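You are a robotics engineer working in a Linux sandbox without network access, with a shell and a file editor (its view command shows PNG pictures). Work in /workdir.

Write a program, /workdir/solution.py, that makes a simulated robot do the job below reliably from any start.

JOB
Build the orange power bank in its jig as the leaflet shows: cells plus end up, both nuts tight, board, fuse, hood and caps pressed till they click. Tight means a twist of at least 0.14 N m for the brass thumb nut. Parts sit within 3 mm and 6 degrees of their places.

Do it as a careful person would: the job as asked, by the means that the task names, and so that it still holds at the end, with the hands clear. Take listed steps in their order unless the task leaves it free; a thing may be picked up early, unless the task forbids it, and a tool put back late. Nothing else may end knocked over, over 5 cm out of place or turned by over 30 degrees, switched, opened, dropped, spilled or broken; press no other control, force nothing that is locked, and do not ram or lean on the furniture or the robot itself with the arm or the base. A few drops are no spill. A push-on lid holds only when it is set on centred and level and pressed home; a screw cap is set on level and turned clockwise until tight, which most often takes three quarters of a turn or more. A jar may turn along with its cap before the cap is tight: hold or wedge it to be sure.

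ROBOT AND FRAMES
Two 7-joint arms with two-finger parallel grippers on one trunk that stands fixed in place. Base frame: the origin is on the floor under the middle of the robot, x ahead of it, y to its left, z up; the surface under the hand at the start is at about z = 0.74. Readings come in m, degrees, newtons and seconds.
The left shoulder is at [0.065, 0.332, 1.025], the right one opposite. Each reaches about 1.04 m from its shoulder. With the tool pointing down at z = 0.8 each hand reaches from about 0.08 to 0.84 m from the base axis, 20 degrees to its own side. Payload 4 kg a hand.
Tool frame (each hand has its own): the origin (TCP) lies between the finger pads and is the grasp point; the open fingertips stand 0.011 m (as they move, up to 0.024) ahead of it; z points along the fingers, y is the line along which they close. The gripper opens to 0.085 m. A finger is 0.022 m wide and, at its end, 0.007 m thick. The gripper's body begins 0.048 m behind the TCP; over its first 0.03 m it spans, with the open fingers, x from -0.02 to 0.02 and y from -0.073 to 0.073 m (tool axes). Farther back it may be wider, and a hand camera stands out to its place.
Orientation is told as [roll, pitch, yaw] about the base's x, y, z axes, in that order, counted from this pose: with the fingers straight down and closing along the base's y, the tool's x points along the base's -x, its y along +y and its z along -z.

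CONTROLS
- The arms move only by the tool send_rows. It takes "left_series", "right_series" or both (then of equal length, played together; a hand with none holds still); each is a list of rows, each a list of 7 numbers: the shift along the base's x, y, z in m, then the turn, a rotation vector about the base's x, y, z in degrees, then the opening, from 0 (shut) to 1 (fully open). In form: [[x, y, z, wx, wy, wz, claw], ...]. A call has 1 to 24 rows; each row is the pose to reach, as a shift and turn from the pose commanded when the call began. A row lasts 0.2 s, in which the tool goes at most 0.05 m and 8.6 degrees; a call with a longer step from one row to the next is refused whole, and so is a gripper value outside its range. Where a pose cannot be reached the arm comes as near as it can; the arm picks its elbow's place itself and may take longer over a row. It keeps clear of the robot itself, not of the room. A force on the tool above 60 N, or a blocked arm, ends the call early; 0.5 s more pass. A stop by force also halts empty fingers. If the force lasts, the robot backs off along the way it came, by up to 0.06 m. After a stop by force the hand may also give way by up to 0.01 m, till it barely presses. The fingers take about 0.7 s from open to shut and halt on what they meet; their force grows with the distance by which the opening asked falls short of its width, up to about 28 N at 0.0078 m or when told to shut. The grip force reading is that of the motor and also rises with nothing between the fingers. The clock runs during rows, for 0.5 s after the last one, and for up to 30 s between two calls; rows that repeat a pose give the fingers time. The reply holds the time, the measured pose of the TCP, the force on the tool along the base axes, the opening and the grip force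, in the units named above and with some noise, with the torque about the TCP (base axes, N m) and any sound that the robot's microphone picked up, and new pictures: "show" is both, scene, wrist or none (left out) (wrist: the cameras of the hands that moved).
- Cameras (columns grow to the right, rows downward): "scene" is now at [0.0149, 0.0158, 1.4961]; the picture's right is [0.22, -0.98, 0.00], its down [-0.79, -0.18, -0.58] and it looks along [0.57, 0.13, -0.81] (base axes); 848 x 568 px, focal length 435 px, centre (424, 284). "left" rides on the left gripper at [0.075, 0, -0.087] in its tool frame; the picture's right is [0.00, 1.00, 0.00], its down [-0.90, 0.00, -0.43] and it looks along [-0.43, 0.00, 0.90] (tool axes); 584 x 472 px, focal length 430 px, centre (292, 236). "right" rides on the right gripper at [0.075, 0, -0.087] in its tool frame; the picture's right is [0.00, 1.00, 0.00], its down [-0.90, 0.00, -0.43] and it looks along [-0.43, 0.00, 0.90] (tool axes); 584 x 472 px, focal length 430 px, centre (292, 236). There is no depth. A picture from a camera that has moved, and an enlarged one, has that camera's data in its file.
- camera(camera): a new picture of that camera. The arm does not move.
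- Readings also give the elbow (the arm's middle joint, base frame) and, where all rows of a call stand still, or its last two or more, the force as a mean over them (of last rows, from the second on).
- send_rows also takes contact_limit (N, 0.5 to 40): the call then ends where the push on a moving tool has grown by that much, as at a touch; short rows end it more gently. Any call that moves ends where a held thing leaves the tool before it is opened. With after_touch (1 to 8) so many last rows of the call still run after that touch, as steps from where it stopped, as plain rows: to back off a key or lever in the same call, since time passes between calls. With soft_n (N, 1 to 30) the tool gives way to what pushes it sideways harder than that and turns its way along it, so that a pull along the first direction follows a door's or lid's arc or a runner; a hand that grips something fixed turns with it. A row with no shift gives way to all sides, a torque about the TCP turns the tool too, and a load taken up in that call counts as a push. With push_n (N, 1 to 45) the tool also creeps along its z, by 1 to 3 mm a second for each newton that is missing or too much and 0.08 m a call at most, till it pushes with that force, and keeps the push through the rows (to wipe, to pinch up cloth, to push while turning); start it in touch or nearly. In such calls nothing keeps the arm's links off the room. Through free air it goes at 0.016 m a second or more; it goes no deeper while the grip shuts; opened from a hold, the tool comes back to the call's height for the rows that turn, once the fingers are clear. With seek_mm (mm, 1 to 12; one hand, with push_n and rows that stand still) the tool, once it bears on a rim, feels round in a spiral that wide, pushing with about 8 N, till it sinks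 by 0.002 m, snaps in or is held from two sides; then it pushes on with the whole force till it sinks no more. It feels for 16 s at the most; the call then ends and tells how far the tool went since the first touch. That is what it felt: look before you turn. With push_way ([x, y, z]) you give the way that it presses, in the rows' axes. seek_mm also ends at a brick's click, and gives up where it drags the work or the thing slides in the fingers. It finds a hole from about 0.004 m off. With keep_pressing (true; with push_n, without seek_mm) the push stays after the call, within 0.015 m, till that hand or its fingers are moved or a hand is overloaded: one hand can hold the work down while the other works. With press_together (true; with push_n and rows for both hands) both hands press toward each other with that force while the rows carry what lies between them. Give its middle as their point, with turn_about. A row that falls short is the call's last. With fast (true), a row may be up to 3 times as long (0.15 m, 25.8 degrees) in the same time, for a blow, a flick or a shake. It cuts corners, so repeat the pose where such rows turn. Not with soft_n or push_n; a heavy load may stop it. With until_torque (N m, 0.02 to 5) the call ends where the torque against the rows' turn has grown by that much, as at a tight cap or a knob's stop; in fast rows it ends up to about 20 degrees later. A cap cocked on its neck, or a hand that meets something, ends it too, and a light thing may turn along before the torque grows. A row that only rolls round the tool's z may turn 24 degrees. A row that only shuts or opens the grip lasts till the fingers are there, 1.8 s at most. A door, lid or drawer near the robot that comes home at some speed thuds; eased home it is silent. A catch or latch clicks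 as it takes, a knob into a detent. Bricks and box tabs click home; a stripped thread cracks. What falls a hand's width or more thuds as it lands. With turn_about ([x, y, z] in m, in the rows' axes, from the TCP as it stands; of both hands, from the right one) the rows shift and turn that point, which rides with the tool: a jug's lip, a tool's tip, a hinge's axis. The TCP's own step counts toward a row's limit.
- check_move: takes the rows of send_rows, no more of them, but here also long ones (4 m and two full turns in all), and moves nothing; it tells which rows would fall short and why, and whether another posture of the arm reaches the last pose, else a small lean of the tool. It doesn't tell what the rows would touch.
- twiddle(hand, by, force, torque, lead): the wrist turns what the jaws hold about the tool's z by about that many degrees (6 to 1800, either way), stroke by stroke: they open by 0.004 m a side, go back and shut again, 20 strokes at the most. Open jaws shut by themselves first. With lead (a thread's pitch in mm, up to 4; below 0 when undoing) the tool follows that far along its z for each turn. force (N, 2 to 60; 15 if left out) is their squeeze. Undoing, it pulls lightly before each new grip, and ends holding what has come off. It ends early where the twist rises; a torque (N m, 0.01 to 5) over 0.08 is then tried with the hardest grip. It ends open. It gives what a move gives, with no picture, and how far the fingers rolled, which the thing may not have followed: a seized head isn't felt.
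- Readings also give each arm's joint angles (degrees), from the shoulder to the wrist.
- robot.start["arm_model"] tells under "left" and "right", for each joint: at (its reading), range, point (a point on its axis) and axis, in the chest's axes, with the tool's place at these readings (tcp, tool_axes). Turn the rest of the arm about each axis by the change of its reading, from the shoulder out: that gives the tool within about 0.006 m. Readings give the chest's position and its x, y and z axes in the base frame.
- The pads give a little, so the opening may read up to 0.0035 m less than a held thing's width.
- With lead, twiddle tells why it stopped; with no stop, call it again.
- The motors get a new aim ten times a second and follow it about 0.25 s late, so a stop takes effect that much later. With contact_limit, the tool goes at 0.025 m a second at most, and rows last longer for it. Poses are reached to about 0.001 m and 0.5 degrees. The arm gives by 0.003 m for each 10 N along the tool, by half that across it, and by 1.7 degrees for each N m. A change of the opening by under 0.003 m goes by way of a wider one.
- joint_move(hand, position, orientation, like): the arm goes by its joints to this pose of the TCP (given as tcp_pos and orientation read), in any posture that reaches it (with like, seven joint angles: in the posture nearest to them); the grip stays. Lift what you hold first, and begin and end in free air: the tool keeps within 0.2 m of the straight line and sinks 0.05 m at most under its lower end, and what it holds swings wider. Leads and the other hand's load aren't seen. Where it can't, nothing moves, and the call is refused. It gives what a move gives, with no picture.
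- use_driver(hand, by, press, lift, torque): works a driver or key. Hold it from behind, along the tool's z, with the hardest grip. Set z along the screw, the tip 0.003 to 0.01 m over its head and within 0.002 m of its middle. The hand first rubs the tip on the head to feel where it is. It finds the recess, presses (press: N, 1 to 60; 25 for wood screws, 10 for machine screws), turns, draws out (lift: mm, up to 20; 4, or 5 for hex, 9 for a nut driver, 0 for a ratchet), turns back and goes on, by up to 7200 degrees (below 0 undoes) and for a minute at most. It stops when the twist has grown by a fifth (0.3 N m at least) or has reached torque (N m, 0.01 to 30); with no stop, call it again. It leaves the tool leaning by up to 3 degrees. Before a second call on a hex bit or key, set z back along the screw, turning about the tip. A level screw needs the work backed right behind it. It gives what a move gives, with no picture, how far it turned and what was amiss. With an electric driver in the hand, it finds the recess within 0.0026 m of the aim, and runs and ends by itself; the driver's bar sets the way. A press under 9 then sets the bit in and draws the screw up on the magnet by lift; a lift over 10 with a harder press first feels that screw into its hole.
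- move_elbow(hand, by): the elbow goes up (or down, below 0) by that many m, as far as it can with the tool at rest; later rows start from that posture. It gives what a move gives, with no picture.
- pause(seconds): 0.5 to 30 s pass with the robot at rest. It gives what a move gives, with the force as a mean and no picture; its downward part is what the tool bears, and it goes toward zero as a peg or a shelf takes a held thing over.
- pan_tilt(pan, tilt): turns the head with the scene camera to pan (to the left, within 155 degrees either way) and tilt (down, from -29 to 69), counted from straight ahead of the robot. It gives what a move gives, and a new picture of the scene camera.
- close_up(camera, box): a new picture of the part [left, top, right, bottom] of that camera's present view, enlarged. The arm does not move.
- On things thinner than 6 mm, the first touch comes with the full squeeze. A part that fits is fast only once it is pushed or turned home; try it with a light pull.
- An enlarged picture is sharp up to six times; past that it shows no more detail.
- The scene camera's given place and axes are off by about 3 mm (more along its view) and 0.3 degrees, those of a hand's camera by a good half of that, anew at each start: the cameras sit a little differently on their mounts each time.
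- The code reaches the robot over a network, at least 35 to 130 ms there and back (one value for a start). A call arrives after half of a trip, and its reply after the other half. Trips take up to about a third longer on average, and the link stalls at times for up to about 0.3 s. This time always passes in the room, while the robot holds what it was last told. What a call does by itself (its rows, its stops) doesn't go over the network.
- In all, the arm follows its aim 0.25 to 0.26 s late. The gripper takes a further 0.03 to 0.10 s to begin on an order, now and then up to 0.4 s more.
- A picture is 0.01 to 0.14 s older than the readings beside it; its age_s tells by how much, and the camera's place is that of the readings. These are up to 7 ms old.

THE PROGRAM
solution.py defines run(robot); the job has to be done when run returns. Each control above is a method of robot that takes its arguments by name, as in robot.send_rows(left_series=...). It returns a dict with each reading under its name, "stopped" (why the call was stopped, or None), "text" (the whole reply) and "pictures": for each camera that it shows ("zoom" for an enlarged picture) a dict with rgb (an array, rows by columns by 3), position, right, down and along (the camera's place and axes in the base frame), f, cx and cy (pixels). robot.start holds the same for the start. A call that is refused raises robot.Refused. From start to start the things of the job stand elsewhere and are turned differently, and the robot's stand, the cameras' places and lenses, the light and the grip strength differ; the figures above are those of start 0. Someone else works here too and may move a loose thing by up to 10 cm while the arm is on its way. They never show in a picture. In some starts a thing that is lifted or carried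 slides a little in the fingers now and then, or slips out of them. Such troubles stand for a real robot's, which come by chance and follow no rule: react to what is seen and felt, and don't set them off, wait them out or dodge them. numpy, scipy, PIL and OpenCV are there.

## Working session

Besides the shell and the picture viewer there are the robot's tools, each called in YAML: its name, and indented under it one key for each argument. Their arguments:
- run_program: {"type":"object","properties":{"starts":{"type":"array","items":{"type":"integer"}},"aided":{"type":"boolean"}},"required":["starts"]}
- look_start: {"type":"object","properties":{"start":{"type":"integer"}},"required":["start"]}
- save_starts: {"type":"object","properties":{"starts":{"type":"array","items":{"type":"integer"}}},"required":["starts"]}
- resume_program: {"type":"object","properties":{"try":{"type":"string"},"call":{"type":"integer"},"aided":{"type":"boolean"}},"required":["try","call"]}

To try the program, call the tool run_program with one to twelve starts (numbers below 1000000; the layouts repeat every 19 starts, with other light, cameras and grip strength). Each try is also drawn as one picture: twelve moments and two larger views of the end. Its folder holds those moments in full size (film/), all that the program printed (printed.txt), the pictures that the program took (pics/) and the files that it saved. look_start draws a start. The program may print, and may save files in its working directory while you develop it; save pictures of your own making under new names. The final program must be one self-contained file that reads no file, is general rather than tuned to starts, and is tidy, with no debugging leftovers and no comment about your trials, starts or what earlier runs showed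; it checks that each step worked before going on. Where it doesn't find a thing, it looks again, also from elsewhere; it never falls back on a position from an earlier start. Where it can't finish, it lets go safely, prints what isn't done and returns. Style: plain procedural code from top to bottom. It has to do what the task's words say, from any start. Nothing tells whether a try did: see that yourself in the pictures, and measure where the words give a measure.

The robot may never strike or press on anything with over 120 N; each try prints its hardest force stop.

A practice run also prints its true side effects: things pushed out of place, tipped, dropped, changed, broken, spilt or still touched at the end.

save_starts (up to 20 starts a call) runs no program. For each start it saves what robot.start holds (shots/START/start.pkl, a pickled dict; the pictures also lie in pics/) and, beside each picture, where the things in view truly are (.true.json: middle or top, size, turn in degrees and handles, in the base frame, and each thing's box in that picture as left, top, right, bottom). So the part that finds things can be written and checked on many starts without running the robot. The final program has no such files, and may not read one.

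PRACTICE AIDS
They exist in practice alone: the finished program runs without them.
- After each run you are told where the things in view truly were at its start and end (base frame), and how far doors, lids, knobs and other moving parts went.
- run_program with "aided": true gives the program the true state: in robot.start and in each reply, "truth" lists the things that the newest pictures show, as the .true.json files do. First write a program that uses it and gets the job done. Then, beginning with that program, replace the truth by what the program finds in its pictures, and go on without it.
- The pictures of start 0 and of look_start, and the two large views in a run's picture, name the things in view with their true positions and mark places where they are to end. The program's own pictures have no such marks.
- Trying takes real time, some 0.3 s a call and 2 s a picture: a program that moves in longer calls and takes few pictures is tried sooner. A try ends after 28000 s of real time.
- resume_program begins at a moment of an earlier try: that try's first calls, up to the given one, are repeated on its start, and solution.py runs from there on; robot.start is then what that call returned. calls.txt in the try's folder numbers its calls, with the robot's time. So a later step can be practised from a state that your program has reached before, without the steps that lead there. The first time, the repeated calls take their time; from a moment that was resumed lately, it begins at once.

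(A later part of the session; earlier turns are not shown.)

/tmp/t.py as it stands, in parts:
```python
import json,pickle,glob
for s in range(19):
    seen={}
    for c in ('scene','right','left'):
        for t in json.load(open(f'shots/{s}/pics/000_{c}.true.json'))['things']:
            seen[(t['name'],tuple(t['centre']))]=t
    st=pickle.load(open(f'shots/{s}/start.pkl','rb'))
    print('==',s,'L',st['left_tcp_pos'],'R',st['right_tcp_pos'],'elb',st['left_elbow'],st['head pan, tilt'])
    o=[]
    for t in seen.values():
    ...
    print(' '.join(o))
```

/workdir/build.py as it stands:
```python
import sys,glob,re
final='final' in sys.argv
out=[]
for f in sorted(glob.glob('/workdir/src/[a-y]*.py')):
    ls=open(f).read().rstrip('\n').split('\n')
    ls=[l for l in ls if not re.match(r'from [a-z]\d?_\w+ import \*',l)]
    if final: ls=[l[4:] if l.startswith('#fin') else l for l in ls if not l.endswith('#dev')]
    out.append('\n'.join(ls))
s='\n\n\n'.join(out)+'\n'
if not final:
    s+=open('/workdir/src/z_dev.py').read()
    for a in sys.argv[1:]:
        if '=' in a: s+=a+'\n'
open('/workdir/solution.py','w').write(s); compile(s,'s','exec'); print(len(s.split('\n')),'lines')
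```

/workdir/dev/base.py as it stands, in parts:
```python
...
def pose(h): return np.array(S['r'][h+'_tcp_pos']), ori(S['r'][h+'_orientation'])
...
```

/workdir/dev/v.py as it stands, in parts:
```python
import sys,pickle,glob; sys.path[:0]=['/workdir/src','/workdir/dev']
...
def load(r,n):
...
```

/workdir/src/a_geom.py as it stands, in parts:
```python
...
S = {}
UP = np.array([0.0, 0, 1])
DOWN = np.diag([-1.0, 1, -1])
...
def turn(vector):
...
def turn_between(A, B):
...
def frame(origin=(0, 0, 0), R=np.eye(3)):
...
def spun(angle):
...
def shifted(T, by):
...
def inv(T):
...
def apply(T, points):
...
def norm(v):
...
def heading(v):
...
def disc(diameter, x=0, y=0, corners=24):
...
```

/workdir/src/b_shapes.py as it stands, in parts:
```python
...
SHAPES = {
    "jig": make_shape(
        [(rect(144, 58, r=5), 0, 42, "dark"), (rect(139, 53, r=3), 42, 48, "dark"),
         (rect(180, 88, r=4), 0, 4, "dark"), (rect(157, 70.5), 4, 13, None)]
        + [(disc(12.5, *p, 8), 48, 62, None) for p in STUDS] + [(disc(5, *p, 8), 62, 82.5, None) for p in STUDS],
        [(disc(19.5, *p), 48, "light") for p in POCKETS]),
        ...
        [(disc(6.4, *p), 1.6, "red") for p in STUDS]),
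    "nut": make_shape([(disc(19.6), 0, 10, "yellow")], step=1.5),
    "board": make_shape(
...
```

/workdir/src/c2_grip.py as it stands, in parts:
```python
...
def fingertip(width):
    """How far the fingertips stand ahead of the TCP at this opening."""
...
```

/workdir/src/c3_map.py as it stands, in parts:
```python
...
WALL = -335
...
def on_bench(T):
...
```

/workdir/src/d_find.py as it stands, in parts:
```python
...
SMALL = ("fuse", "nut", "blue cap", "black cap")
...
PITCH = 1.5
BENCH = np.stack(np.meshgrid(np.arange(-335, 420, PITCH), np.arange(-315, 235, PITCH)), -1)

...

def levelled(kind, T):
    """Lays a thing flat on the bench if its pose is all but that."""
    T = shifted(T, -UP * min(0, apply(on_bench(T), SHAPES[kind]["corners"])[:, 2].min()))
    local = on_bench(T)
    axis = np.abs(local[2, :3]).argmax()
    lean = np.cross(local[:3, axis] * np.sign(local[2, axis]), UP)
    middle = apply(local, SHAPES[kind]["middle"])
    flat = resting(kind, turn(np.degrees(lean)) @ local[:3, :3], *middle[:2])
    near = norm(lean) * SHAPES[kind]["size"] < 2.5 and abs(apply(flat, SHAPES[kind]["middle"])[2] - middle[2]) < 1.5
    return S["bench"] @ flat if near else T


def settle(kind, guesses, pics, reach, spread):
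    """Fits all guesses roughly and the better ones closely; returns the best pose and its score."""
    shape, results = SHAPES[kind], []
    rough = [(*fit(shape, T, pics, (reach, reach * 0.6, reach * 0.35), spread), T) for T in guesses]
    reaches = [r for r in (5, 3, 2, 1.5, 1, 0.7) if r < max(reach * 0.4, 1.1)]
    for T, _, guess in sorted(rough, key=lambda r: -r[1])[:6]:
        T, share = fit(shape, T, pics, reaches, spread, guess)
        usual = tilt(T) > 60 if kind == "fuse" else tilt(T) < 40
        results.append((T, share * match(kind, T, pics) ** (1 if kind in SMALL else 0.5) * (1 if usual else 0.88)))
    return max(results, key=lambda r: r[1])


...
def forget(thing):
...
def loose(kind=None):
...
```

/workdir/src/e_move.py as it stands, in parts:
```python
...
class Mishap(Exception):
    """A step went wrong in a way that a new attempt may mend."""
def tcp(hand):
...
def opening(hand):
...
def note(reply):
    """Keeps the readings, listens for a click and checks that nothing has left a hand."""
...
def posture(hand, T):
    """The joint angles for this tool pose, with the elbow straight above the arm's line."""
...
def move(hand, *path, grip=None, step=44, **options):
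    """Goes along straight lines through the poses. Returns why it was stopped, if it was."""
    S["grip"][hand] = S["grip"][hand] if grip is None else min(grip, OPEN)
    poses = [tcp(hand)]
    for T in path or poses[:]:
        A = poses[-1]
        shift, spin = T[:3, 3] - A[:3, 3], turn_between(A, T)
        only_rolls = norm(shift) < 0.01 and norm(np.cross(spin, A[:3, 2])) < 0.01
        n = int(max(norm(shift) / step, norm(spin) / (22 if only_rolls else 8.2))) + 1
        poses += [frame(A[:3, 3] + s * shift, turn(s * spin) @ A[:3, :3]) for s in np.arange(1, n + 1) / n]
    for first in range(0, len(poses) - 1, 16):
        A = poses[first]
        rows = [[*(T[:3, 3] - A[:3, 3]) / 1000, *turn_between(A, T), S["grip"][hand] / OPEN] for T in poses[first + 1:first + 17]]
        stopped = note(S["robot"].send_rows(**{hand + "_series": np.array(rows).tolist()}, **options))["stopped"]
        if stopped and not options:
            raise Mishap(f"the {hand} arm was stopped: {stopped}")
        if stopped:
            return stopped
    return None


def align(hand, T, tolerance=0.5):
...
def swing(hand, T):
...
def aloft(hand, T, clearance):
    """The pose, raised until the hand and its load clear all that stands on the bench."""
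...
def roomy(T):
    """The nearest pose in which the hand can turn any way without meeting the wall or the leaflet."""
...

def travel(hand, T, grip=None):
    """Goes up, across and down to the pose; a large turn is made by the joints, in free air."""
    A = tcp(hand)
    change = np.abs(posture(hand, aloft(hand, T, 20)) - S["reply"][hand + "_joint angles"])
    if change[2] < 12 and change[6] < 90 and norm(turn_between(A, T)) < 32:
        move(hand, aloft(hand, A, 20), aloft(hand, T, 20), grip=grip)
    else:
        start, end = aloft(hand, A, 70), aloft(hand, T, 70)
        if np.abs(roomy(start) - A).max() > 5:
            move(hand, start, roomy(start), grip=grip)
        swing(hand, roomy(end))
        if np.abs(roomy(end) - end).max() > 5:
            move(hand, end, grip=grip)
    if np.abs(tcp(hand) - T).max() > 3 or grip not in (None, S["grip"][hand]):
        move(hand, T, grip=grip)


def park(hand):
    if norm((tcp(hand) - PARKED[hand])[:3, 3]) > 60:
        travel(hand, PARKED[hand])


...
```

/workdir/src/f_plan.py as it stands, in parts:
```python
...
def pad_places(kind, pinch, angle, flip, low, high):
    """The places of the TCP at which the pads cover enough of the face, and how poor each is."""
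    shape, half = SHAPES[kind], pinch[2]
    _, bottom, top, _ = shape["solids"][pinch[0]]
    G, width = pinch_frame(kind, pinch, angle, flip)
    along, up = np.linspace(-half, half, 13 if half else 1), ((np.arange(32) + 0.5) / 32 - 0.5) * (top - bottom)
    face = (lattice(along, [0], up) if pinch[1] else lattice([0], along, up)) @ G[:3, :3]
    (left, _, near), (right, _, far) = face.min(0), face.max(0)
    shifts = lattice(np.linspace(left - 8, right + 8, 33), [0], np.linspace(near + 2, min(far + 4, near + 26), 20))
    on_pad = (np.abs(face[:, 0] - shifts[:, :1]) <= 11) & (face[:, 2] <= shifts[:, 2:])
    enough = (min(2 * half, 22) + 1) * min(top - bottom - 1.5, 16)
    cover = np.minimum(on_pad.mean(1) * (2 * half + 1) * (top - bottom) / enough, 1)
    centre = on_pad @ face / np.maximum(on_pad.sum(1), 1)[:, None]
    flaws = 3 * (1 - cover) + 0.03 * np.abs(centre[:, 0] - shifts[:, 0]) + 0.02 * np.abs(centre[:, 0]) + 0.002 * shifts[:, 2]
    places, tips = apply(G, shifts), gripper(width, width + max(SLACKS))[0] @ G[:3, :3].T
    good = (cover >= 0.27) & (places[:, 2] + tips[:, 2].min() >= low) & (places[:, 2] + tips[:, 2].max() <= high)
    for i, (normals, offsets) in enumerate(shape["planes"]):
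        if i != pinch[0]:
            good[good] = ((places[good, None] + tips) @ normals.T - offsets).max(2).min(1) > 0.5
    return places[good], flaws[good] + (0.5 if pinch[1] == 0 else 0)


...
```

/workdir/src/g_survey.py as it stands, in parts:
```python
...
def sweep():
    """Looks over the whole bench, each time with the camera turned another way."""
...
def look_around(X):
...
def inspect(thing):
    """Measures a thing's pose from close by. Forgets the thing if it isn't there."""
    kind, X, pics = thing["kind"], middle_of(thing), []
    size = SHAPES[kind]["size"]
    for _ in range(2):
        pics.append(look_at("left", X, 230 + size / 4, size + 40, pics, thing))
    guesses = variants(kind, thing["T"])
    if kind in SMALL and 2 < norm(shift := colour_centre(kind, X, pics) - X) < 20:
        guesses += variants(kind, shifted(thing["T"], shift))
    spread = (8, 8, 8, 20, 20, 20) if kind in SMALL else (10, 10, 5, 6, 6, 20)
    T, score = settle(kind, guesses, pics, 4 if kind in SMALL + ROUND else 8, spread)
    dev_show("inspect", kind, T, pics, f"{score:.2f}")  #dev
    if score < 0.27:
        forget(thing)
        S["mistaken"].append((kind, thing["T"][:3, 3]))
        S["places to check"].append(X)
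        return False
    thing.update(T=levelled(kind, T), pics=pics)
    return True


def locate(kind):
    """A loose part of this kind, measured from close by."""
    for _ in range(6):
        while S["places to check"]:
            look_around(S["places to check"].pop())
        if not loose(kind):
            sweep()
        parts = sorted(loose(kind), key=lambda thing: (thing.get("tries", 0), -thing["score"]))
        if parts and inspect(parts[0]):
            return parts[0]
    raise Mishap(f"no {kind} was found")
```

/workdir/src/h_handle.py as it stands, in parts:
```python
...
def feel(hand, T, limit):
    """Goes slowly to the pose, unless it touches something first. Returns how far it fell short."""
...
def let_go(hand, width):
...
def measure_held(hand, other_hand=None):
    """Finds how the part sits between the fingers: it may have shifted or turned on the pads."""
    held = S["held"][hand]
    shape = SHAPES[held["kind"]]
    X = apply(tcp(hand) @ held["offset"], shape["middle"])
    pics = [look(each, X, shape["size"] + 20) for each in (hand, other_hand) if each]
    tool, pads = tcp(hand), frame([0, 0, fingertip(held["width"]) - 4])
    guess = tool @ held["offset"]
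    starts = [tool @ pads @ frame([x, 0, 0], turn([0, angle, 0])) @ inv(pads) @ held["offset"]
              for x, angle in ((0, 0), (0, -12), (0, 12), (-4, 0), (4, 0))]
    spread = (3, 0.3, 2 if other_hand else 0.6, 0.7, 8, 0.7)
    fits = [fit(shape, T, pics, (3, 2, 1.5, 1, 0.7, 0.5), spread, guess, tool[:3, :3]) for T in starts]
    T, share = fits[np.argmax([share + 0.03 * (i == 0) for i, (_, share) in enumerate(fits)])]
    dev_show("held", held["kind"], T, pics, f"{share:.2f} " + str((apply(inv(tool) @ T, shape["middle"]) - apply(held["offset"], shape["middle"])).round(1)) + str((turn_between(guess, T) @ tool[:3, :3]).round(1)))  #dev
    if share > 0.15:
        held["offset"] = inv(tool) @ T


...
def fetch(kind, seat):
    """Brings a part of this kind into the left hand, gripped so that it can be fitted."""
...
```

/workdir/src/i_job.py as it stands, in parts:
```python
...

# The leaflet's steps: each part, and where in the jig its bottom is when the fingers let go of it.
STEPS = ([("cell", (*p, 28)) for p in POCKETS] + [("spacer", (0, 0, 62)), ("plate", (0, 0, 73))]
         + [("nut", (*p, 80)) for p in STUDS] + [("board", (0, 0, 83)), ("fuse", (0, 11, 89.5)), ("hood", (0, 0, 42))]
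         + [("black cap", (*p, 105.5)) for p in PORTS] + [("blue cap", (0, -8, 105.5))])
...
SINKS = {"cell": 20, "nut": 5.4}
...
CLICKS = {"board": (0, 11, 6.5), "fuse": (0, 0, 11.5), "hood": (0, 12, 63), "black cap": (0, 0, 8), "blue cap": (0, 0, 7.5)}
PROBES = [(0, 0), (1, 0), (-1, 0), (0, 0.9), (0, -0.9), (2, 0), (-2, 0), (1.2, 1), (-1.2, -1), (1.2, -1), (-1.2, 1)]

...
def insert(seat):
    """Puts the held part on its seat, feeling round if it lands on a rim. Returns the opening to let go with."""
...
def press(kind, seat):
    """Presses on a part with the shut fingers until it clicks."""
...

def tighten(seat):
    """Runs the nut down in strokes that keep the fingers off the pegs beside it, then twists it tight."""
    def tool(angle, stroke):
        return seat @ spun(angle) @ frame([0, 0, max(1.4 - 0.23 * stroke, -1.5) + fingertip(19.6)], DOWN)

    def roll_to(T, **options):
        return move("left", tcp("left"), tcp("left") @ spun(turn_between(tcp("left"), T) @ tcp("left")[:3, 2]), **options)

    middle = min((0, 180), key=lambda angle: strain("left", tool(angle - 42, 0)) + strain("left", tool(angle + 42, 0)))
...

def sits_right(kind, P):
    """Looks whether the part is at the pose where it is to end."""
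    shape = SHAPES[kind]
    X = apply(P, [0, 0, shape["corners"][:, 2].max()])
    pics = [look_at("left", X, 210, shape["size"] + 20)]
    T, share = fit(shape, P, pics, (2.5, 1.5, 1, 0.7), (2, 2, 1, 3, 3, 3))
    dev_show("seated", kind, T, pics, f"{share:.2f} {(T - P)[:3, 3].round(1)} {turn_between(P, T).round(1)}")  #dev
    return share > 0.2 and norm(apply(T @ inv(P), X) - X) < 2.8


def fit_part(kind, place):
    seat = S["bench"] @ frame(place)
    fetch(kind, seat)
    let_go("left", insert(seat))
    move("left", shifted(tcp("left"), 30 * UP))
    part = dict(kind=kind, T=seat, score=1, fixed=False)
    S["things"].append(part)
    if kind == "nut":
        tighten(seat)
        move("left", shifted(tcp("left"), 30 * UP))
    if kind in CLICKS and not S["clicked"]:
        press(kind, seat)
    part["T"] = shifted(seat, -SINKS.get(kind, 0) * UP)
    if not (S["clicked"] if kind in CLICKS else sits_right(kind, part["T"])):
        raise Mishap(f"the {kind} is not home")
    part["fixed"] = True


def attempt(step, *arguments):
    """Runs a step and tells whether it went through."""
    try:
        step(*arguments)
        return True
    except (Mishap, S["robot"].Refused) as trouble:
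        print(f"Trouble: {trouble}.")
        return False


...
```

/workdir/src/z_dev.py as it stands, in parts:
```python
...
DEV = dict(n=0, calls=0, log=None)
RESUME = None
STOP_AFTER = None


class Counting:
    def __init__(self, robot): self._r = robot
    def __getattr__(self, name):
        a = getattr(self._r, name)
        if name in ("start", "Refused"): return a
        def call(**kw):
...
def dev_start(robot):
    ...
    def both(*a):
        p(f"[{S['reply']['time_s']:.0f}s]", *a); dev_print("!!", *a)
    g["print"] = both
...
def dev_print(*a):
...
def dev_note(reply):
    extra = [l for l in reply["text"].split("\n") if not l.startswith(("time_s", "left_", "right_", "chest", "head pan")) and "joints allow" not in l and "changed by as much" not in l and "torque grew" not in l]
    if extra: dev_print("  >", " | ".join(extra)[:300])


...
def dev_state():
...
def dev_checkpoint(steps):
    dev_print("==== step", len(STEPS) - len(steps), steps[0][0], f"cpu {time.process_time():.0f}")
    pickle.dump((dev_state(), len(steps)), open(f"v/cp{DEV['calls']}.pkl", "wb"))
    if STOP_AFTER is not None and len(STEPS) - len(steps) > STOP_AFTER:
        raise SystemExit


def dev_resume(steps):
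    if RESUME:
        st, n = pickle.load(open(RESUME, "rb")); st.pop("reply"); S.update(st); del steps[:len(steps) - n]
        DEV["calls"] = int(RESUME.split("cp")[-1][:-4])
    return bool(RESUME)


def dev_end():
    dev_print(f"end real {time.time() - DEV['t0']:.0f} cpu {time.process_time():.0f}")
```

```bash
cd /workdir; python - <<'EOF'
import re
def sub(f,a,b,n=1):
    s=open('src/'+f).read(); assert s.count(a)>=1,(f,a); assert n==0 or s.count(a)==n,(f,a,s.count(a)); open('src/'+f,'w').write(s.replace(a,b))
open('dev/ed.py','w').write('''def sub(f,a,b,n=1):
    f='/workdir/src/'+f; s=open(f).read(); assert s.count(a)>=1,(f,a); assert n==0 or s.count(a)==n,(f,a,s.count(a)); open(f,'w').write(s.replace(a,b))
def between(f,a,b,new):
    f='/workdir/src/'+f; s=open(f).read(); i=s.index(a); j=s.index(b,i+1) if b else len(s); open(f,'w').write(s[:i]+new+s[j:])
''')
import sys; sys.path.insert(0,'dev')
from ed import *
sub('b_shapes.py','0, 10, "yellow")], step=1.5)','0, 10, "yellow")], [(disc(6.6), 10, "any")], 1.5)')
sub('d_find.py','np.arange(-335, 420, PITCH)','np.arange(-335, 405, PITCH)')
between('d_find.py','def levelled','def settle','''def levelled(kind, T):
    """Sets a thing level, and down on the bench, if its pose is all but that."""
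    shape = SHAPES[kind]
    axis, middle = np.abs(T[2, :3]).argmax(), apply(T, shape["middle"])
    lean = np.cross(T[:3, axis] * np.sign(T[2, axis]), UP)
    flat = frame(middle, turn(np.degrees(lean))) @ shifted(T, -middle)
    rise = [apply(on_bench(P), shape["corners"])[:, 2].min() for P in (T, flat)]
    if norm(lean) * shape["size"] < (5 if kind in ("cell", "nut") else 2.5):
        if rise[1] < 1.5:
            return shifted(flat, -rise[1] * UP)
        if kind in ("cell", "nut"):
            return flat
    return shifted(T, -min(rise[0], 0) * UP)


''')
# moves
sub('e_move.py','        if stopped and not options:','        if stopped and path and not options:')
between('e_move.py','def travel','def park','''def elbow_room(hand):
    return apply(inv(S["bench"]), 1000 * np.array(S["reply"][hand + "_elbow"]))[0] - WALL


def travel(hand, T, grip=None):
    """Goes up, across and down to the pose. A clockwise turn by rows swings the elbow toward the wall,
    so large turns and those that leave too little room are made by the joints, in free air."""
    A = tcp(hand)
    change, spin = np.abs(posture(hand, aloft(hand, T, 20)) - S["reply"][hand + "_joint angles"]), turn_between(A, T)
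    if grip is not None and S["grip"][hand] < 60 and aloft(hand, A, 0)[2, 3] > A[2, 3] + 20:
        move(hand, A := aloft(hand, A, 0))
    if change[2] < 12 and change[6] < 90 and norm(spin) < 32 and (norm(spin) < 8 or elbow_room(hand) > 130 - 2 * spin[2]):
        move(hand, aloft(hand, A, 20), aloft(hand, T, 20), grip=grip)
    else:
        start, end = aloft(hand, A, 70), aloft(hand, T, 70)
        if np.abs(roomy(start) - A).max() > 5:
            move(hand, start, roomy(start), grip=grip)
        swing(hand, roomy(end))
        if np.abs(roomy(end) - end).max() > 5:
            move(hand, end, grip=grip)
    if np.abs(tcp(hand) - T).max() > 3 or grip not in (None, S["grip"][hand]):
        move(hand, T, grip=grip)


''')
sub('f_plan.py','on_pad = (np.abs(face[:, 0] - shifts[:, :1]) <= 11)','on_pad = (np.abs(face[:, 0] - shifts[:, :1]) <= (11 if half else 7.5))')
sub('g_survey.py','''    spread = (8, 8, 8, 20, 20, 20) if kind in SMALL else (10, 10, 5, 6, 6, 20)
''','''    spread = (8, 8, 8, 3, 3, 20) if kind in ("cell", "nut") else (8, 8, 8, 20, 20, 20) if kind in SMALL else (10, 10, 5, 6, 6, 20)
''')
sub('g_survey.py','    if score < 0.27:','    if score < (0.36 if kind == "nut" else 0.27):')
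sub('g_survey.py','''    for _ in range(6):
        while S["places to check"]:
            look_around(S["places to check"].pop())
        if not loose(kind):
            sweep()
''','''    sweeps = S["sweeps"]
    for _ in range(8):
        while S["places to check"]:
            look_around(S["places to check"].pop())
        if not loose(kind) and S["sweeps"] < sweeps + 2:
            sweep()
''')
sub('h_handle.py','spread = (3, 0.3, 2 if other_hand else 0.6, 0.7, 8, 0.7)','spread = (3, 0.3, 2 if other_hand else 0.6, 0.7, 4 if held["kind"] == "nut" else 8, 0.7)')
between('i_job.py','def tighten','def sits_right','''def stroke(nut, twist):
    """Turns the nut by a stroke that keeps the fingers off the pegs beside it. Tells whether it bore this twist."""
    def roll_to(T, **options):
        return move("left", tcp("left"), tcp("left") @ spun(turn_between(tcp("left"), T) @ tcp("left")[:3, 2]), **options)

    roll_to(nut_tool(nut, STROKE), grip=26)
    move("left", nut_tool(nut, STROKE))
    stopped = roll_to(nut_tool(nut, -STROKE), grip=0, until_torque=twist)
    dev_print("  stroke", nut["strokes"], twist, f"{heading(-tcp('left')[:, 0]):.0f}", S["reply"]["left_ft_torque"], S["reply"]["left_force"], S["reply"]["left_grasp_force"], f"{opening('left'):.1f}", stopped) if stopped or nut["strokes"] % 6 == 0 or twist > 0.2 else 0  #dev
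    if opening("left") < 16:
        raise Mishap("the nut has left the stud")
    nut["strokes"] += 1
    return "torque" in (stopped or "")


def nut_tool(nut, angle):
    """The tool's pose on the nut, which sinks with every stroke."""
    height = SINKS["nut"] + max(1.4 - 0.23 * nut["strokes"], -1.5) + fingertip(19.6)
    return nut["T"] @ spun(180 + angle) @ frame([0, 0, height], DOWN)


def tighten(nut):
    """Runs the nut down until it bears more than the twist asked for, then twists it as hard as the fingers can."""
    move("left", aloft("left", tcp("left"), 70))
    swing("left", aloft("left", nut_tool(nut, -STROKE), 70))
    move("left", shifted(nut_tool(nut, 0), 20 * UP), grip=26)
    align("left", shifted(nut_tool(nut, 0), 16 * UP))
    if feel("left", nut_tool(nut, 0), 5) > 3:
        raise Mishap("the fingers do not get round the nut")
    tight = any(stroke(nut, TIGHT) for _ in range(max(38 - nut["strokes"], 4)))
    stroke(nut, 1.5 * TIGHT)
    if not (tight and stroke(nut, TIGHT)):
        move("left", nut_tool(nut, 0), grip=26)
        tight = "rose to the torque" in note(S["robot"].twiddle(hand="left", by=30, force=28, torque=TIGHT))["text"]
    move("left", grip=26)
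    move("left", shifted(tcp("left"), 30 * UP))
    if not tight:
        raise Mishap("the nut does not get tight")


''')
sub('i_job.py','PROBES = [','STROKE = 42\nTIGHT = 0.15\nPROBES = [')
between('i_job.py','def fit_part','def attempt','''def fit_part(kind, place):
    """Fetches a part, puts it on its place and checks that it is there."""
    seat = S["bench"] @ frame(place)
    fetch(kind, seat)
    let_go("left", insert(seat))
    part = dict(kind=kind, T=seat, score=1, fixed=False, strokes=0)
    S["things"].append(part)
    move("left", shifted(tcp("left"), 30 * UP))
    if kind in CLICKS and not S["clicked"]:
        press(kind, seat)
    part["T"] = shifted(seat, -SINKS.get(kind, 0) * UP)
    if not (kind == "nut" or (S["clicked"] if kind in CLICKS else sits_right(kind, part["T"]))):
        raise Mishap(f"the {kind} is not home")
    part["fixed"] = True


def tighten_nut(place):
    nut = min((thing for thing in S["things"] if thing["kind"] == "nut"), key=lambda nut: norm(on_bench(nut["T"])[:2, 3] - place))
    tighten(nut)
    if not sits_right("nut", nut["T"]):
        raise Mishap("the nut is not down on the plate")


''')
EOF
grep -n "STEPS" src/*.py
```

```text
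src/i_job.py:5:STEPS = ([("cell", (*p, 28)) for p in POCKETS] + [("spacer", (0, 0, 62)), ("plate", (0, 0, 73))]
src/i_job.py:173:    steps = list(STEPS)
src/z_dev.py:71:    dev_print("==== step", len(STEPS) - len(steps), steps[0][0], f"cpu {time.process_time():.0f}")
src/z_dev.py:73:    if STOP_AFTER is not None and len(STEPS) - len(steps) > STOP_AFTER:
```

```bash
cd /workdir; python - <<'EOF'
import sys; sys.path.insert(0,'dev')
from ed import *
between('e_move.py','def travel','def park','''def swing_over(hand, T, grip=None):
    """Goes by the joints, through free air, to a pose above T."""
    start, end = aloft(hand, tcp(hand), 70), aloft(hand, T, 70)
    if np.abs(roomy(start) - tcp(hand)).max() > 5:
        move(hand, start, roomy(start), grip=grip)
    swing(hand, roomy(end))
    if np.abs(roomy(end) - end).max() > 5:
        move(hand, end, grip=grip)


def travel(hand, T, grip=None):
    """Goes up, across and down to the pose. A clockwise turn by rows swings the elbow toward the wall,
    so a turn that is large or leaves the elbow too little room is made by the joints."""
    A = tcp(hand)
    change, spin = np.abs(posture(hand, aloft(hand, T, 20)) - S["reply"][hand + "_joint angles"]), turn_between(A, T)
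    if (grip or 0) > S["grip"][hand] and aloft(hand, A, 0)[2, 3] > A[2, 3] + 20:
        move(hand, A := aloft(hand, A, 0))
    if change[2] < 12 and change[6] < 90 and norm(spin) < 32 and (norm(spin) < 8 or elbow_room(hand) > 130 - 2 * spin[2]):
        move(hand, aloft(hand, A, 20), aloft(hand, T, 20), grip=grip)
    else:
        swing_over(hand, T, grip)
    if np.abs(tcp(hand) - T).max() > 3 or grip not in (None, S["grip"][hand]):
        move(hand, T, grip=grip)


''')
sub('i_job.py','''    move("left", aloft("left", tcp("left"), 70))
    swing("left", aloft("left", nut_tool(nut, -STROKE), 70))
''','''    swing_over("left", nut_tool(nut, -STROKE))
''')
sub('i_job.py','''        raise Mishap("the nut has left the stud")''','''        forget(nut)
        move("left", grip=26)
        raise Mishap("the nut has left the stud")''')
sub('i_job.py','[("nut", (*p, 80)) for p in STUDS]','[("nut", (*p, 80)) for p in STUDS + STUDS[:1]]')
sub('i_job.py','when the fingers let go of it.\n','when the fingers let go of it.\n# The first nut comes up twice, since the second one draws the plate further down.\n')
between('i_job.py','def fit_part','def attempt','''def put_on(kind, seat):
    fetch(kind, seat)
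    let_go("left", insert(seat))
    part = dict(kind=kind, T=shifted(seat, -SINKS.get(kind, 0) * UP), score=1, fixed=kind == "nut", strokes=0)
    S["things"].append(part)
    move("left", shifted(tcp("left"), 30 * UP))
    return part


def fit_part(kind, place):
    """Brings a part onto its place, makes it fast and checks that it is there."""
    seat = S["bench"] @ frame(place)
    there = [t for t in S["things"] if t["fixed"] and t["kind"] == kind and norm((t["T"] - seat)[:3, 3]) < 8]
    part = there[0] if there else put_on(kind, seat)
    if kind == "nut":
        tighten(part)
    if kind in CLICKS and not S["clicked"]:
        press(kind, seat)
    if not (S["clicked"] if kind in CLICKS else sits_right(kind, part["T"])):
        part["strokes"] = 0
        raise Mishap(f"the {kind} is not home")
    part["fixed"] = True


''')
sub('z_dev.py','''    if extra: dev_print("  >", " | ".join(extra)[:300])
''','''    extra = [l for l in extra if not l.startswith("stops so far") and l.strip()]
    if extra: dev_print("  >", " | ".join(extra)[:300])
    if "bench" in S and S["mount"]:
        room = elbow_room("left")
        if room < DEV.get("elbow", 130) - 5: DEV["elbow"] = room; dev_print(f"  elbow room {room:.0f}", reply["left_joint angles"])
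    if reply["time_s"] > DEV.setdefault("start", reply["time_s"]) + MAX_TIME or DEV.get("troubles", 0) > MAX_TROUBLES:
        raise Enough
''')
sub('z_dev.py','STOP_AFTER = None\n','STOP_AFTER = None\nMAX_TIME = 2600\nMAX_TROUBLES = 9\n\n\nclass Enough(Exception):\n    pass\n')
sub('z_dev.py','''dev_print("!!", *a)''','''dev_print("!!", *a); DEV["troubles"] = DEV.get("troubles", 0) + 1''')
sub('z_dev.py','        raise SystemExit','        raise Enough')
s=open('src/z_dev.py').read()
s+='''

real_run = run


def run(robot):
    try:
        real_run(robot)
    except Enough:
        print("Cut short."); dev_end()
'''
open('src/z_dev.py','w').write(s)
EOF
python build.py; python -m pyflakes solution.py 2>&1 | head
```

```text
1520 lines
python3.13: No module named pyflakes
```

```bash
cd /workdir; python build.py RESUME='"/workdir/runs/027_start38/v/cp401.pkl"'
```

```text
1521 lines
```

resume_program:
  try: "027_start38"
  call: 401

```text
start 38: the program crashed; ended at 618 s after 3 calls; force stops 0; side effects: none; picture: runs/030_start38/film.png
truly, at the start (base frame, m): teal cell middle [0.686, 0.39, 0.775], turned -130.0 degrees; teal cell middle [0.686, 0.35, 0.775], turned -93.0 degrees; teal cell middle [0.686, 0.31, 0.775], turned -56.0 degrees; teal cell middle [0.686, 0.27, 0.775], turned -19.0 degrees; teal cell middle [0.63, 0.439, 0.772], turned 158.0 degrees; teal cell middle [0.644, 0.35, 0.775], turned 55.0 degrees; teal cell middle [0.644, 0.31, 0.775], turned 92.0 degrees; teal cell middle [0.644, 0.27, 0.775], turned 129.0 degrees; white cell spacer middle [0.451, -0.019, 0.746], turned -84.0 degrees; red contact plate middle [0.399, 0.218, 0.748], turned -175.0 degrees; brass thumb nut middle [0.738, 0.125, 0.745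], turned 82.0 degrees; brass thumb nut middle [0.642, -0.118, 0.745], turned -170.0 degrees; blue control board middle [0.564, 0.338, 0.757], turned -79.0 degrees; yellow fuse middle [0.477, -0.097, 0.743], turned -20.0 degrees; orange hood middle [0.682, -0.002, 0.771], turned -86.0 degrees; blue button cap middle [0.654, 0.14, 0.746], turned -62.0 degrees
truly, at the end (base frame, m): teal cell middle [0.552, 0.119, 0.78], turned -141.0 degrees; teal cell middle [0.552, 0.167, 0.78], turned -88.0 degrees; teal cell middle [0.528, 0.191, 0.78], turned -74.0 degrees; teal cell middle [0.528, 0.167, 0.78], turned -53.0 degrees; teal cell middle [0.552, 0.191, 0.78], turned 158.0 degrees; teal cell middle [0.552, 0.143, 0.78], turned 36.0 degrees; teal cell middle [0.529, 0.119, 0.78], turned 84.0 degrees; teal cell middle [0.528, 0.143, 0.78], turned 126.0 degrees; white cell spacer middle [0.54, 0.155, 0.807], turned -90.0 degrees; red contact plate middle [0.54, 0.155, 0.821], turned -90.0 degrees; brass thumb nut middle [0.738, 0.125, 0.745], turned 82.0 degrees; brass thumb nut middle [0.642, -0.118, 0.745], turned -170.0 degrees; blue control board middle [0.564, 0.338, 0.757], turned -79.0 degrees; yellow fuse middle [0.477, -0.097, 0.743], turned -20.0 degrees; orange hood middle [0.682, -0.002, 0.771], turned -86.0 degrees; blue button cap middle [0.654, 0.14, 0.746], turned -62.0 degrees
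Traceback (most recent call last):
  File "solution.py", line 1517, in run
    real_run(robot)
    ~~~~~~~~^^^^^^^
  File "solution.py", line 1405, in run
    if attempt(empty_hands) and attempt(fit_part, *steps[0]):
                                ~~~~~~~^^^^^^^^^^^^^^^^^^^^^
  File "solution.py", line 1375, in attempt
    step(*arguments)
    ~~~~^^^^^^^^^^^^
  File "solution.py", line 1361, in fit_part
    part = there[0] if there else put_on(kind, seat)
                                  ~~~~~~^^^^^^^^^^^^
  File "solution.py", line 1349, in put_on
    fetch(kind, seat)
    ~~~~~^^^^^^^^^^^^
  File "solution.py", line 1201, in fetch
    thing = locate(kind)
  File "solution.py", line 1054, in locate
    if parts and inspect(parts[0]):
                 ~~~~~~~^^^^^^^^^^
  File "solution.py", line 1029, in inspect
    pics.append(look_at("left", X, 230 + size / 4, size + 40, pics, thing))
                ~~~~~~~^^^^^^^^^^^^^^^^^^^^^^^^^^^^^^^^^^^^^^^^^^^^^^^^^^^
  File "solution.py", line 781, in look_at
    return look(hand, X, size)
  File "solution.py", line 753, in look
    lens = S["robot"].start["pictures"][hand]
           ~~~~~~~~~~~~~~~~~~~~~~~~~~~~^^^^^^
KeyError: 'left'
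```

```bash
cd /workdir; python - <<'EOF'
import sys; sys.path.insert(0,'dev')
from ed import *
between('z_dev.py','def dev_resume','def dev_end','''def dev_resume(steps):
    if RESUME:
        st, n = pickle.load(open(RESUME, "rb")); st.pop("reply"); S.update(st); del steps[:-n if n <= 0 else 18 - n]
        S["robot"].start["pictures"] = {h: S["robot"].camera(camera=h)["pictures"][h] for h in OTHER}
        DEV["calls"] = int(RESUME.split("cp")[-1][:-4]) + 2
    return bool(RESUME)


''')
sub('z_dev.py','pickle.dump((dev_state(), len(steps))','pickle.dump((dev_state(), len(steps) - len(STEPS))')
EOF
python build.py RESUME='"/workdir/runs/027_start38/v/cp401.pkl"'
cat > dev/lg.sh <<'EOF'
#!/bin/bash
# lg.sh START [from step]: the log of the newest run
d=$(ls -d /workdir/runs/*_start$1 | tail -1); awk -v s="${2:-0}" -v e="${3:-99}" 'BEGIN{on=(s==0)} /==== step/{on=($5>=s && $5<=e)} on' $d/log.txt | cut -c1-${W:-190}
EOF
chmod +x dev/lg.sh
```

```text
1522 lines
```

resume_program:
  try: "027_start38"
  call: 401

```text
start 38: the program ran to its end; ended at 1503 s after 570 calls; force stops 0; side effects: none; picture: runs/031_start38/film.png
truly, at the start (base frame, m): teal cell middle [0.686, 0.39, 0.775], turned -130.0 degrees; teal cell middle [0.686, 0.35, 0.775], turned -93.0 degrees; teal cell middle [0.686, 0.31, 0.775], turned -56.0 degrees; teal cell middle [0.686, 0.27, 0.775], turned -19.0 degrees; teal cell middle [0.63, 0.439, 0.772], turned 158.0 degrees; teal cell middle [0.644, 0.35, 0.775], turned 55.0 degrees; teal cell middle [0.644, 0.31, 0.775], turned 92.0 degrees; teal cell middle [0.644, 0.27, 0.775], turned 129.0 degrees; white cell spacer middle [0.451, -0.019, 0.746], turned -84.0 degrees; red contact plate middle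 [0.399, 0.218, 0.748], turned -175.0 degrees; brass thumb nut middle [0.738, 0.125, 0.745], turned 82.0 degrees; brass thumb nut middle [0.642, -0.118, 0.745], turned -170.0 degrees; blue control board middle [0.564, 0.338, 0.757], turned -79.0 degrees; yellow fuse middle [0.477, -0.097, 0.743], turned -20.0 degrees; orange hood middle [0.682, -0.002, 0.771], turned -86.0 degrees; blue button cap middle [0.654, 0.14, 0.746], turned -62.0 degrees
truly, at the end (base frame, m): teal cell middle [0.528, 0.191, 0.78], turned -74.0 degrees; teal cell middle [0.528, 0.167, 0.78], turned -53.0 degrees; teal cell middle [0.529, 0.118, 0.78], turned 84.0 degrees; teal cell middle [0.528, 0.143, 0.78], turned 126.0 degrees; white cell spacer middle [0.541, 0.155, 0.807], turned -89.0 degrees; red contact plate middle [0.54, 0.154, 0.821], turned -90.0 degrees; brass thumb nut middle [0.549, 0.098, 0.82], turned 98.0 degrees; blue control board middle [0.54, 0.154, 0.831], turned -91.0 degrees; yellow fuse middle [0.551, 0.154, 0.833], turned 90.0 degrees; orange hood middle [0.54, 0.155, 0.814], turned -90.0 degrees; blue button cap middle [0.532, 0.155, 0.847], turned -1.0 degrees; black dust cap middle [0.532, 0.131, 0.847], turned -90.0 degrees; black dust cap middle [0.532, 0.179, 0.847], turned -90.0 degrees; red press pad middle [0.54, -0.29, 0.744], turned 0.0 degrees; black cell case middle [0.54, 0.155, 0.783], turned -90.0 degrees; blue phone body middle [0.54, -0.62, 0.744], turned 0.0 degrees
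[1141s] Trouble: it found no way there; nothing moved.
[1197s] Trouble: the fingers did not get hold of the fuse.
[1502s] The power bank is built.
```

```bash
cd /workdir; dev/lg.sh 38
```

```text
613 #403 ==== step 10 nut cpu 2
626 #412   inspect v1 nut 0.57 [272.8 101.3   4.9] yaw 89.7 tilt 1.2
626 #412 plan nut direct 2.2 None
626 #412 pick left nut cost 2.2 lean 20 open 30
636 #417   hover v2 nut 0.73 [272.8 101.2   5. ] yaw 89.7 tilt 0.0
642 #422   short [-0.1 -0.5 -0.5]
652 #429   held v3 nut 0.48 [-0.2  0.   0.3][-0.  -3.6  0. ] [-56.8   8.5 107.2] yaw 135.0 tilt 3.4
657 #434   push 4 [ 0.4  0.3 -0.6] [-0.2, 0.2, 0.5] False
680 #444   stroke 0 0.15 48 [-0.01, -0.06, -0.03] [-0.6, -1.2, 0.1] 22.8 19.6 None
709 #462   stroke 6 0.15 48 [0.01, 0.07, -0.03] [-2.3, -0.4, 2.3] 22.4 19.6 None
740 #480   stroke 12 0.15 48 [-0.01, 0.07, 0.02] [-2.9, -0.7, 0.0] 23.2 20.1 None
769 #498   stroke 18 0.15 48 [0.0, 0.04, -0.03] [-0.5, -0.8, -0.7] 22.5 19.6 None
800 #516   stroke 24 0.15 48 [0.04, -0.01, 0.0] [-0.4, 0.1, 0.7] 22.7 19.6 None
810 #522   stroke 26 0.15 101 [-0.03, -0.02, -0.04] [-0.4, -0.2, 0.3] 22.7 19.4 stopped in row 4 (left hand): the torque grew by the amount asked; the commanded pose is now the measured one
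814 #525   stroke 27 0.22499999999999998 48 [0.0, -0.03, 0.13] [0.1, -0.1, -0.8] 22.9 19.9 None
819 #528   stroke 28 0.15 115 [-0.05, 0.04, -0.06] [0.1, -0.8, 0.1] 22.4 20.0 stopped in row 3 (left hand): the torque grew by the amount asked; the commanded pose is now the measured one
825 #534   seated v4 nut 0.66 [-0.3  0.6 -0.4] [1.5 0.4 0. ] [-57.5   8.7  79.2] yaw 0.0 tilt 1.5
825 #534 ==== step 11 nut cpu 9
838 #544   inspect v5 nut 0.59 [ 29.9 197.9   4.6] yaw 90.6 tilt 1.0
838 #544 plan nut direct 2.2 None
838 #544 pick left nut cost 2.2 lean 10 open 30
854 #550   hover v6 nut 0.72 [ 29.9 198.    5. ] yaw 90.6 tilt 0.0
859 #554   short [ 0.4  0.7 -0.2]
867 #560   held v7 nut 0.60 [-0.2  0.1  0.2][0. 2. 0.] [ 57.2   8.4 107.9] yaw 119.9 tilt 2.0
873 #566   push 4 [-0.4  0.2 -0.6] [0.2, 0.6, 0.4] False
889 #579   stroke 0 0.15 48 [-0.01, -0.07, -0.03] [0.0, -0.1, -0.1] 22.5 20.3 None
919 #597   stroke 6 0.15 48 [0.03, -0.01, -0.01] [-1.3, 0.0, 0.3] 23.3 20.1 None
949 #615   stroke 12 0.15 48 [-0.01, -0.09, -0.01] [-1.0, -0.7, 0.0] 22.9 19.5 None
978 #633   stroke 18 0.15 48 [-0.06, -0.05, -0.05] [-1.3, -0.5, 0.6] 22.3 19.9 None
1008 #651   stroke 24 0.15 48 [-0.04, -0.02, -0.01] [1.3, -1.0, 0.3] 22.4 20.1 None
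1017 #657   stroke 26 0.15 112 [0.01, 0.04, -0.05] [0.7, -0.6, 0.2] 23.2 19.9 stopped in row 3 (left hand): the torque grew by the amount asked; the commanded pose is now the measured one
1022 #660   stroke 27 0.22499999999999998 48 [0.04, -0.02, 0.01] [-0.9, 0.5, 0.3] 22.4 19.9 None
1027 #663   stroke 28 0.15 108 [-0.01, 0.02, -0.01] [-0.6, 1.0, 0.0] 22.6 19.8 stopped in row 3 (left hand): the torque grew by the amount asked; the commanded pose is now the measured one
1033 #669   seated v8 nut 0.54 [-0.1  0.2 -0. ] [-0.5 -0.7  0. ] [56.8  8.8 79.6] yaw -0.0 tilt 0.8
1033 #669 ==== step 12 nut cpu 16
1046 #678   stroke 29 0.15 115 [-0.03, 0.06, -0.03] [-0.7, -1.0, 0.2] 23.1 20.1 stopped in row 3 (left hand): the torque grew by the amount asked; the commanded pose is now the measured one
1051 #681   stroke 30 0.22499999999999998 48 [-0.04, -0.04, 0.08] [-0.5, -0.7, 0.3] 22.6 19.4 None
1055 #684   stroke 31 0.15 114 [-0.02, 0.07, 0.06] [0.1, 0.5, -0.2] 23.5 19.9 stopped in row 3 (left hand): the torque grew by the amount asked; the commanded pose is now the measured one
1062 #690   seated v9 nut 0.67 [-0.4  0.5 -0.4] [ 1.7  0.2 -0. ] [-57.3   8.7  79.2] yaw -0.0 tilt 1.7
1062 #690 ==== step 13 board cpu 17
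1075 #699   inspect v10 board 0.70 [-183.4   24.7   17.4] yaw 10.7 tilt 0.5
1075 #699 plan board direct 1.6 None
1075 #699 pick left board cost 1.6 lean 0 open 17
1085 #705   hover v11 board 0.83 [-183.2   24.8   17.3] yaw 10.7 tilt 0.4
1089 #709   short [ 0.5 -0.   0.6]
1098 #716   held v12 board 0.74 [-0.7  0.1  0.5][ 0.2 -0.9  0. ] [  0.5   0.2 116.1] yaw -0.3 tilt 0.8
1104 #722   > heard: snap
1104 #722   push 4 [ 0.6 -1.  -0.9] [0.7, -1.0, -1.2] True
1106 #724 ==== step 14 fuse cpu 19
1118 #733   inspect v13 fuse 0.61 [252.1 -64.1   2.1] yaw 69.9 tilt 98.7
1118 #733 plan fuse direct inf handover 6.9
1118 #733 pick right fuse cost 3.0 lean 10 open 29
1132 #739   hover v14 fuse 0.55 [252.2 -64.    4.6] yaw 70.2 tilt 99.3
1136 #741   short [ 0.4  0.1 -0.2]
1141 #744 !! Trouble: it found no way there; nothing moved.
1141 #744 ==== step 14 fuse cpu 23
1171 #760   inspect v15 fuse 0.52 [ 130.4 -129.5    2.9] yaw 100.6 tilt 88.7
1171 #760 plan fuse direct inf None
1171 #760 pick right fuse cost 3.0 lean 14 open 24
1189 #766   hover v16 fuse 0.50 [ 130.4 -129.5    4.9] yaw 99.6 tilt 88.3
1194 #771   short [-0.7  0.3  0.1]
1197 #774 !! Trouble: the fingers did not get hold of the fuse.
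1197 #774 ==== step 14 fuse cpu 28
1227 #786 stock v17 hood [158 142  30] 0.77; black cap [-40 118   5] 0.67; black cap [153  -2   5] 0.66; blue cap [ 15 114   5] 0.57; fuse [ 130 -129    5] 1.00 missing {}
1246 #796   inspect v18 fuse 0.57 [ 131.6 -136.5    2.8] yaw 100.9 tilt 100.0
1246 #796 plan fuse direct inf handover 7.0
1246 #796 pick right fuse cost 2.9 lean 10 open 29
1263 #802   hover v19 fuse 0.67 [ 131.6 -136.5    4.2] yaw 101.0 tilt 100.4
1267 #805   short [ 0.5  0.3 -0.6]
1289 #815   held v20 fuse 0.70 [-0.1  0.1  1.1][ 0.1 -6.6 -0.2] [ 131.1 -100.1  241.1] yaw -90.1 tilt 38.5
1293 #818   handover [0.1 0.7 0.1]
1308 #827   held v21 fuse 0.67 [ 0.2 -0.  -0. ][-0.1 -2.5  0.1] [  0.2  11.5 117.1] yaw 179.7 tilt 2.7
1313 #832   push 4 [-0.2  0.3  0.4] [0.1, 0.6, 1.2] False
1314 #833   > heard: snap
1314 #833   push 11 [ 1.1 -0.  -0.3] [-0.2, 1.2, 10.4] True
1316 #835 ==== step 15 hood cpu 35
1326 #843   inspect v22 hood 0.88 [157.3 141.9  30.7] yaw 4.1 tilt 0.3
1326 #843 plan hood direct 1.1 None
1326 #843 pick left hood cost 1.1 lean 10 open 68
1330 #847   hover v23 hood 0.90 [157.2 141.9  31.5] yaw 4.2 tilt 0.0
1336 #851   short [-0.7 -0.7  0.5]
1347 #858   held v24 hood 0.83 [-0.1 -0.1  1. ][ 0.5  0.2 -0.1] [  0.4  -0.5 151.6] yaw 0.3 tilt 0.8
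1358 #865   > heard: snap
1358 #865   push 4 [ 0.7  0.4 -0.4] [0.3, 0.5, -2.0] True
1360 #867 ==== step 16 black cap cpu 37
1369 #874   elbow room 110 [-9.1, 43.8, -2.8, 87.0, -41.3, 46.6, 60.9]
1370 #876   inspect v25 black cap 0.73 [-39.7 118.6   5.7] yaw 122.2 tilt 3.7
1370 #876 plan black cap direct 0.6 None
1370 #876 pick left black cap cost 0.6 lean 0 open 22
1381 #881   hover v26 black cap 0.70 [-39.6 118.7   6. ] yaw 122.4 tilt 0.0
1388 #887   short [-0.2 -0.1 -0.4]
1399 #894   held v27 black cap 0.54 [-0.3  0.   0. ][ 0.   2.3 -0. ] [-23.3  -7.9 132.1] yaw -179.9 tilt 2.3
1405 #900   push 4 [0.2 0.1 0.4] [0.0, 0.7, 2.0] False
1406 #901   > heard: snap
1406 #901   push 11 [ 0.1  0.1 -1. ] [-0.4, 0.3, 0.5] True
1408 #903 ==== step 17 black cap cpu 40
1419 #912   inspect v28 black cap 0.78 [153.1  -1.9   5.3] yaw 95.9 tilt 3.7
1419 #912 plan black cap direct 0.3 None
1419 #912 pick left black cap cost 0.3 lean 0 open 22
1427 #917   hover v29 black cap 0.78 [153.2  -1.9   6. ] yaw 95.8 tilt 0.0
1432 #921   short [ 0.1  0.2 -0.1]
1443 #928   held v30 black cap 0.62 [-0.6  0.   0. ][-0.   1.2  0. ] [ 23.4  -7.5 131. ] yaw 180.0 tilt 1.2
1449 #934   push 4 [0.1 0.2 0.6] [0.0, 0.3, 0.6] False
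1451 #935   > heard: snap
1451 #935   push 11 [ 0.4 -0.2 -1.1] [0.7, 0.5, -0.1] True
1452 #937 ==== step 18 blue cap cpu 43
1463 #946   inspect v31 blue cap 0.79 [ 14.8 114.3   4.7] yaw 88.8 tilt 1.0
1463 #946 plan blue cap direct 0.3 None
1463 #946 pick left blue cap cost 0.3 lean 0 open 24
1471 #950   hover v32 blue cap 0.71 [ 14.8 114.2   5.7] yaw 88.8 tilt 0.0
1474 #952   short [-0.1  0.1 -0.3]
1486 #959   held v33 blue cap 0.56 [ 0.1 -0.   0.2][-0.   3.9 -0. ] [ -0.6  -8.1 129.7] yaw 150.0 tilt 4.2
1492 #965   push 4 [ 0.3 -0.1  1. ] [-0.1, 0.4, 0.9] False
1493 #966   > heard: snap
1493 #966   push 11 [ 0.4  0.  -0.4] [-2.0, 2.1, 10.0] True
1502 #970 !! The power bank is built.
1502 #970 end real 1312 cpu 49
```

View /workdir/runs/031_start38/film.png

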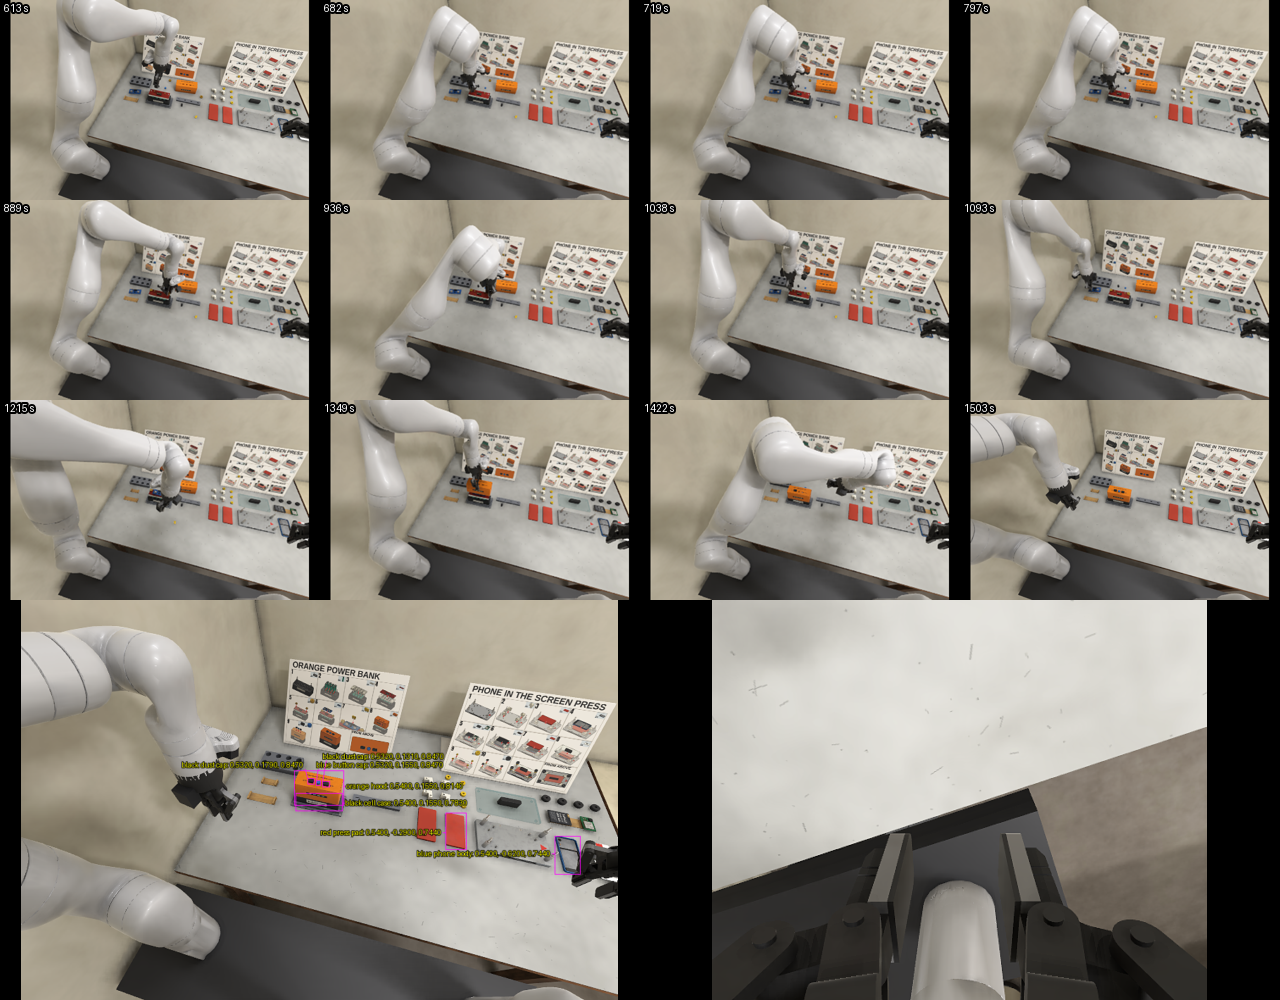

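```bash
cd /workdir; tail -n +1 runs/031_start38/calls.txt | sed -n '740,748p;768,776p' | cut -c1-260; cd dev; python v.py 38:13,14,16,20
```

```text
740 1133.8 s send_rows
741 1135.8 s send_rows
742 1136.7 s send_rows
743 1139.2 s send_rows
744 1141.0 s send_rows
745 1143.0 s send_rows
746 1144.1 s send_rows
747 1147.2 s send_rows
748 1148.2 s send_rows
768 1190.8 s send_rows
769 1191.6 s send_rows
770 1193.6 s send_rows
771 1194.3 s send_rows
772 1195.3 s send_rows
773 1196.3 s send_rows
774 1197.2 s send_rows
775 1199.3 s send_rows
776 1203.0 s joint_move
```

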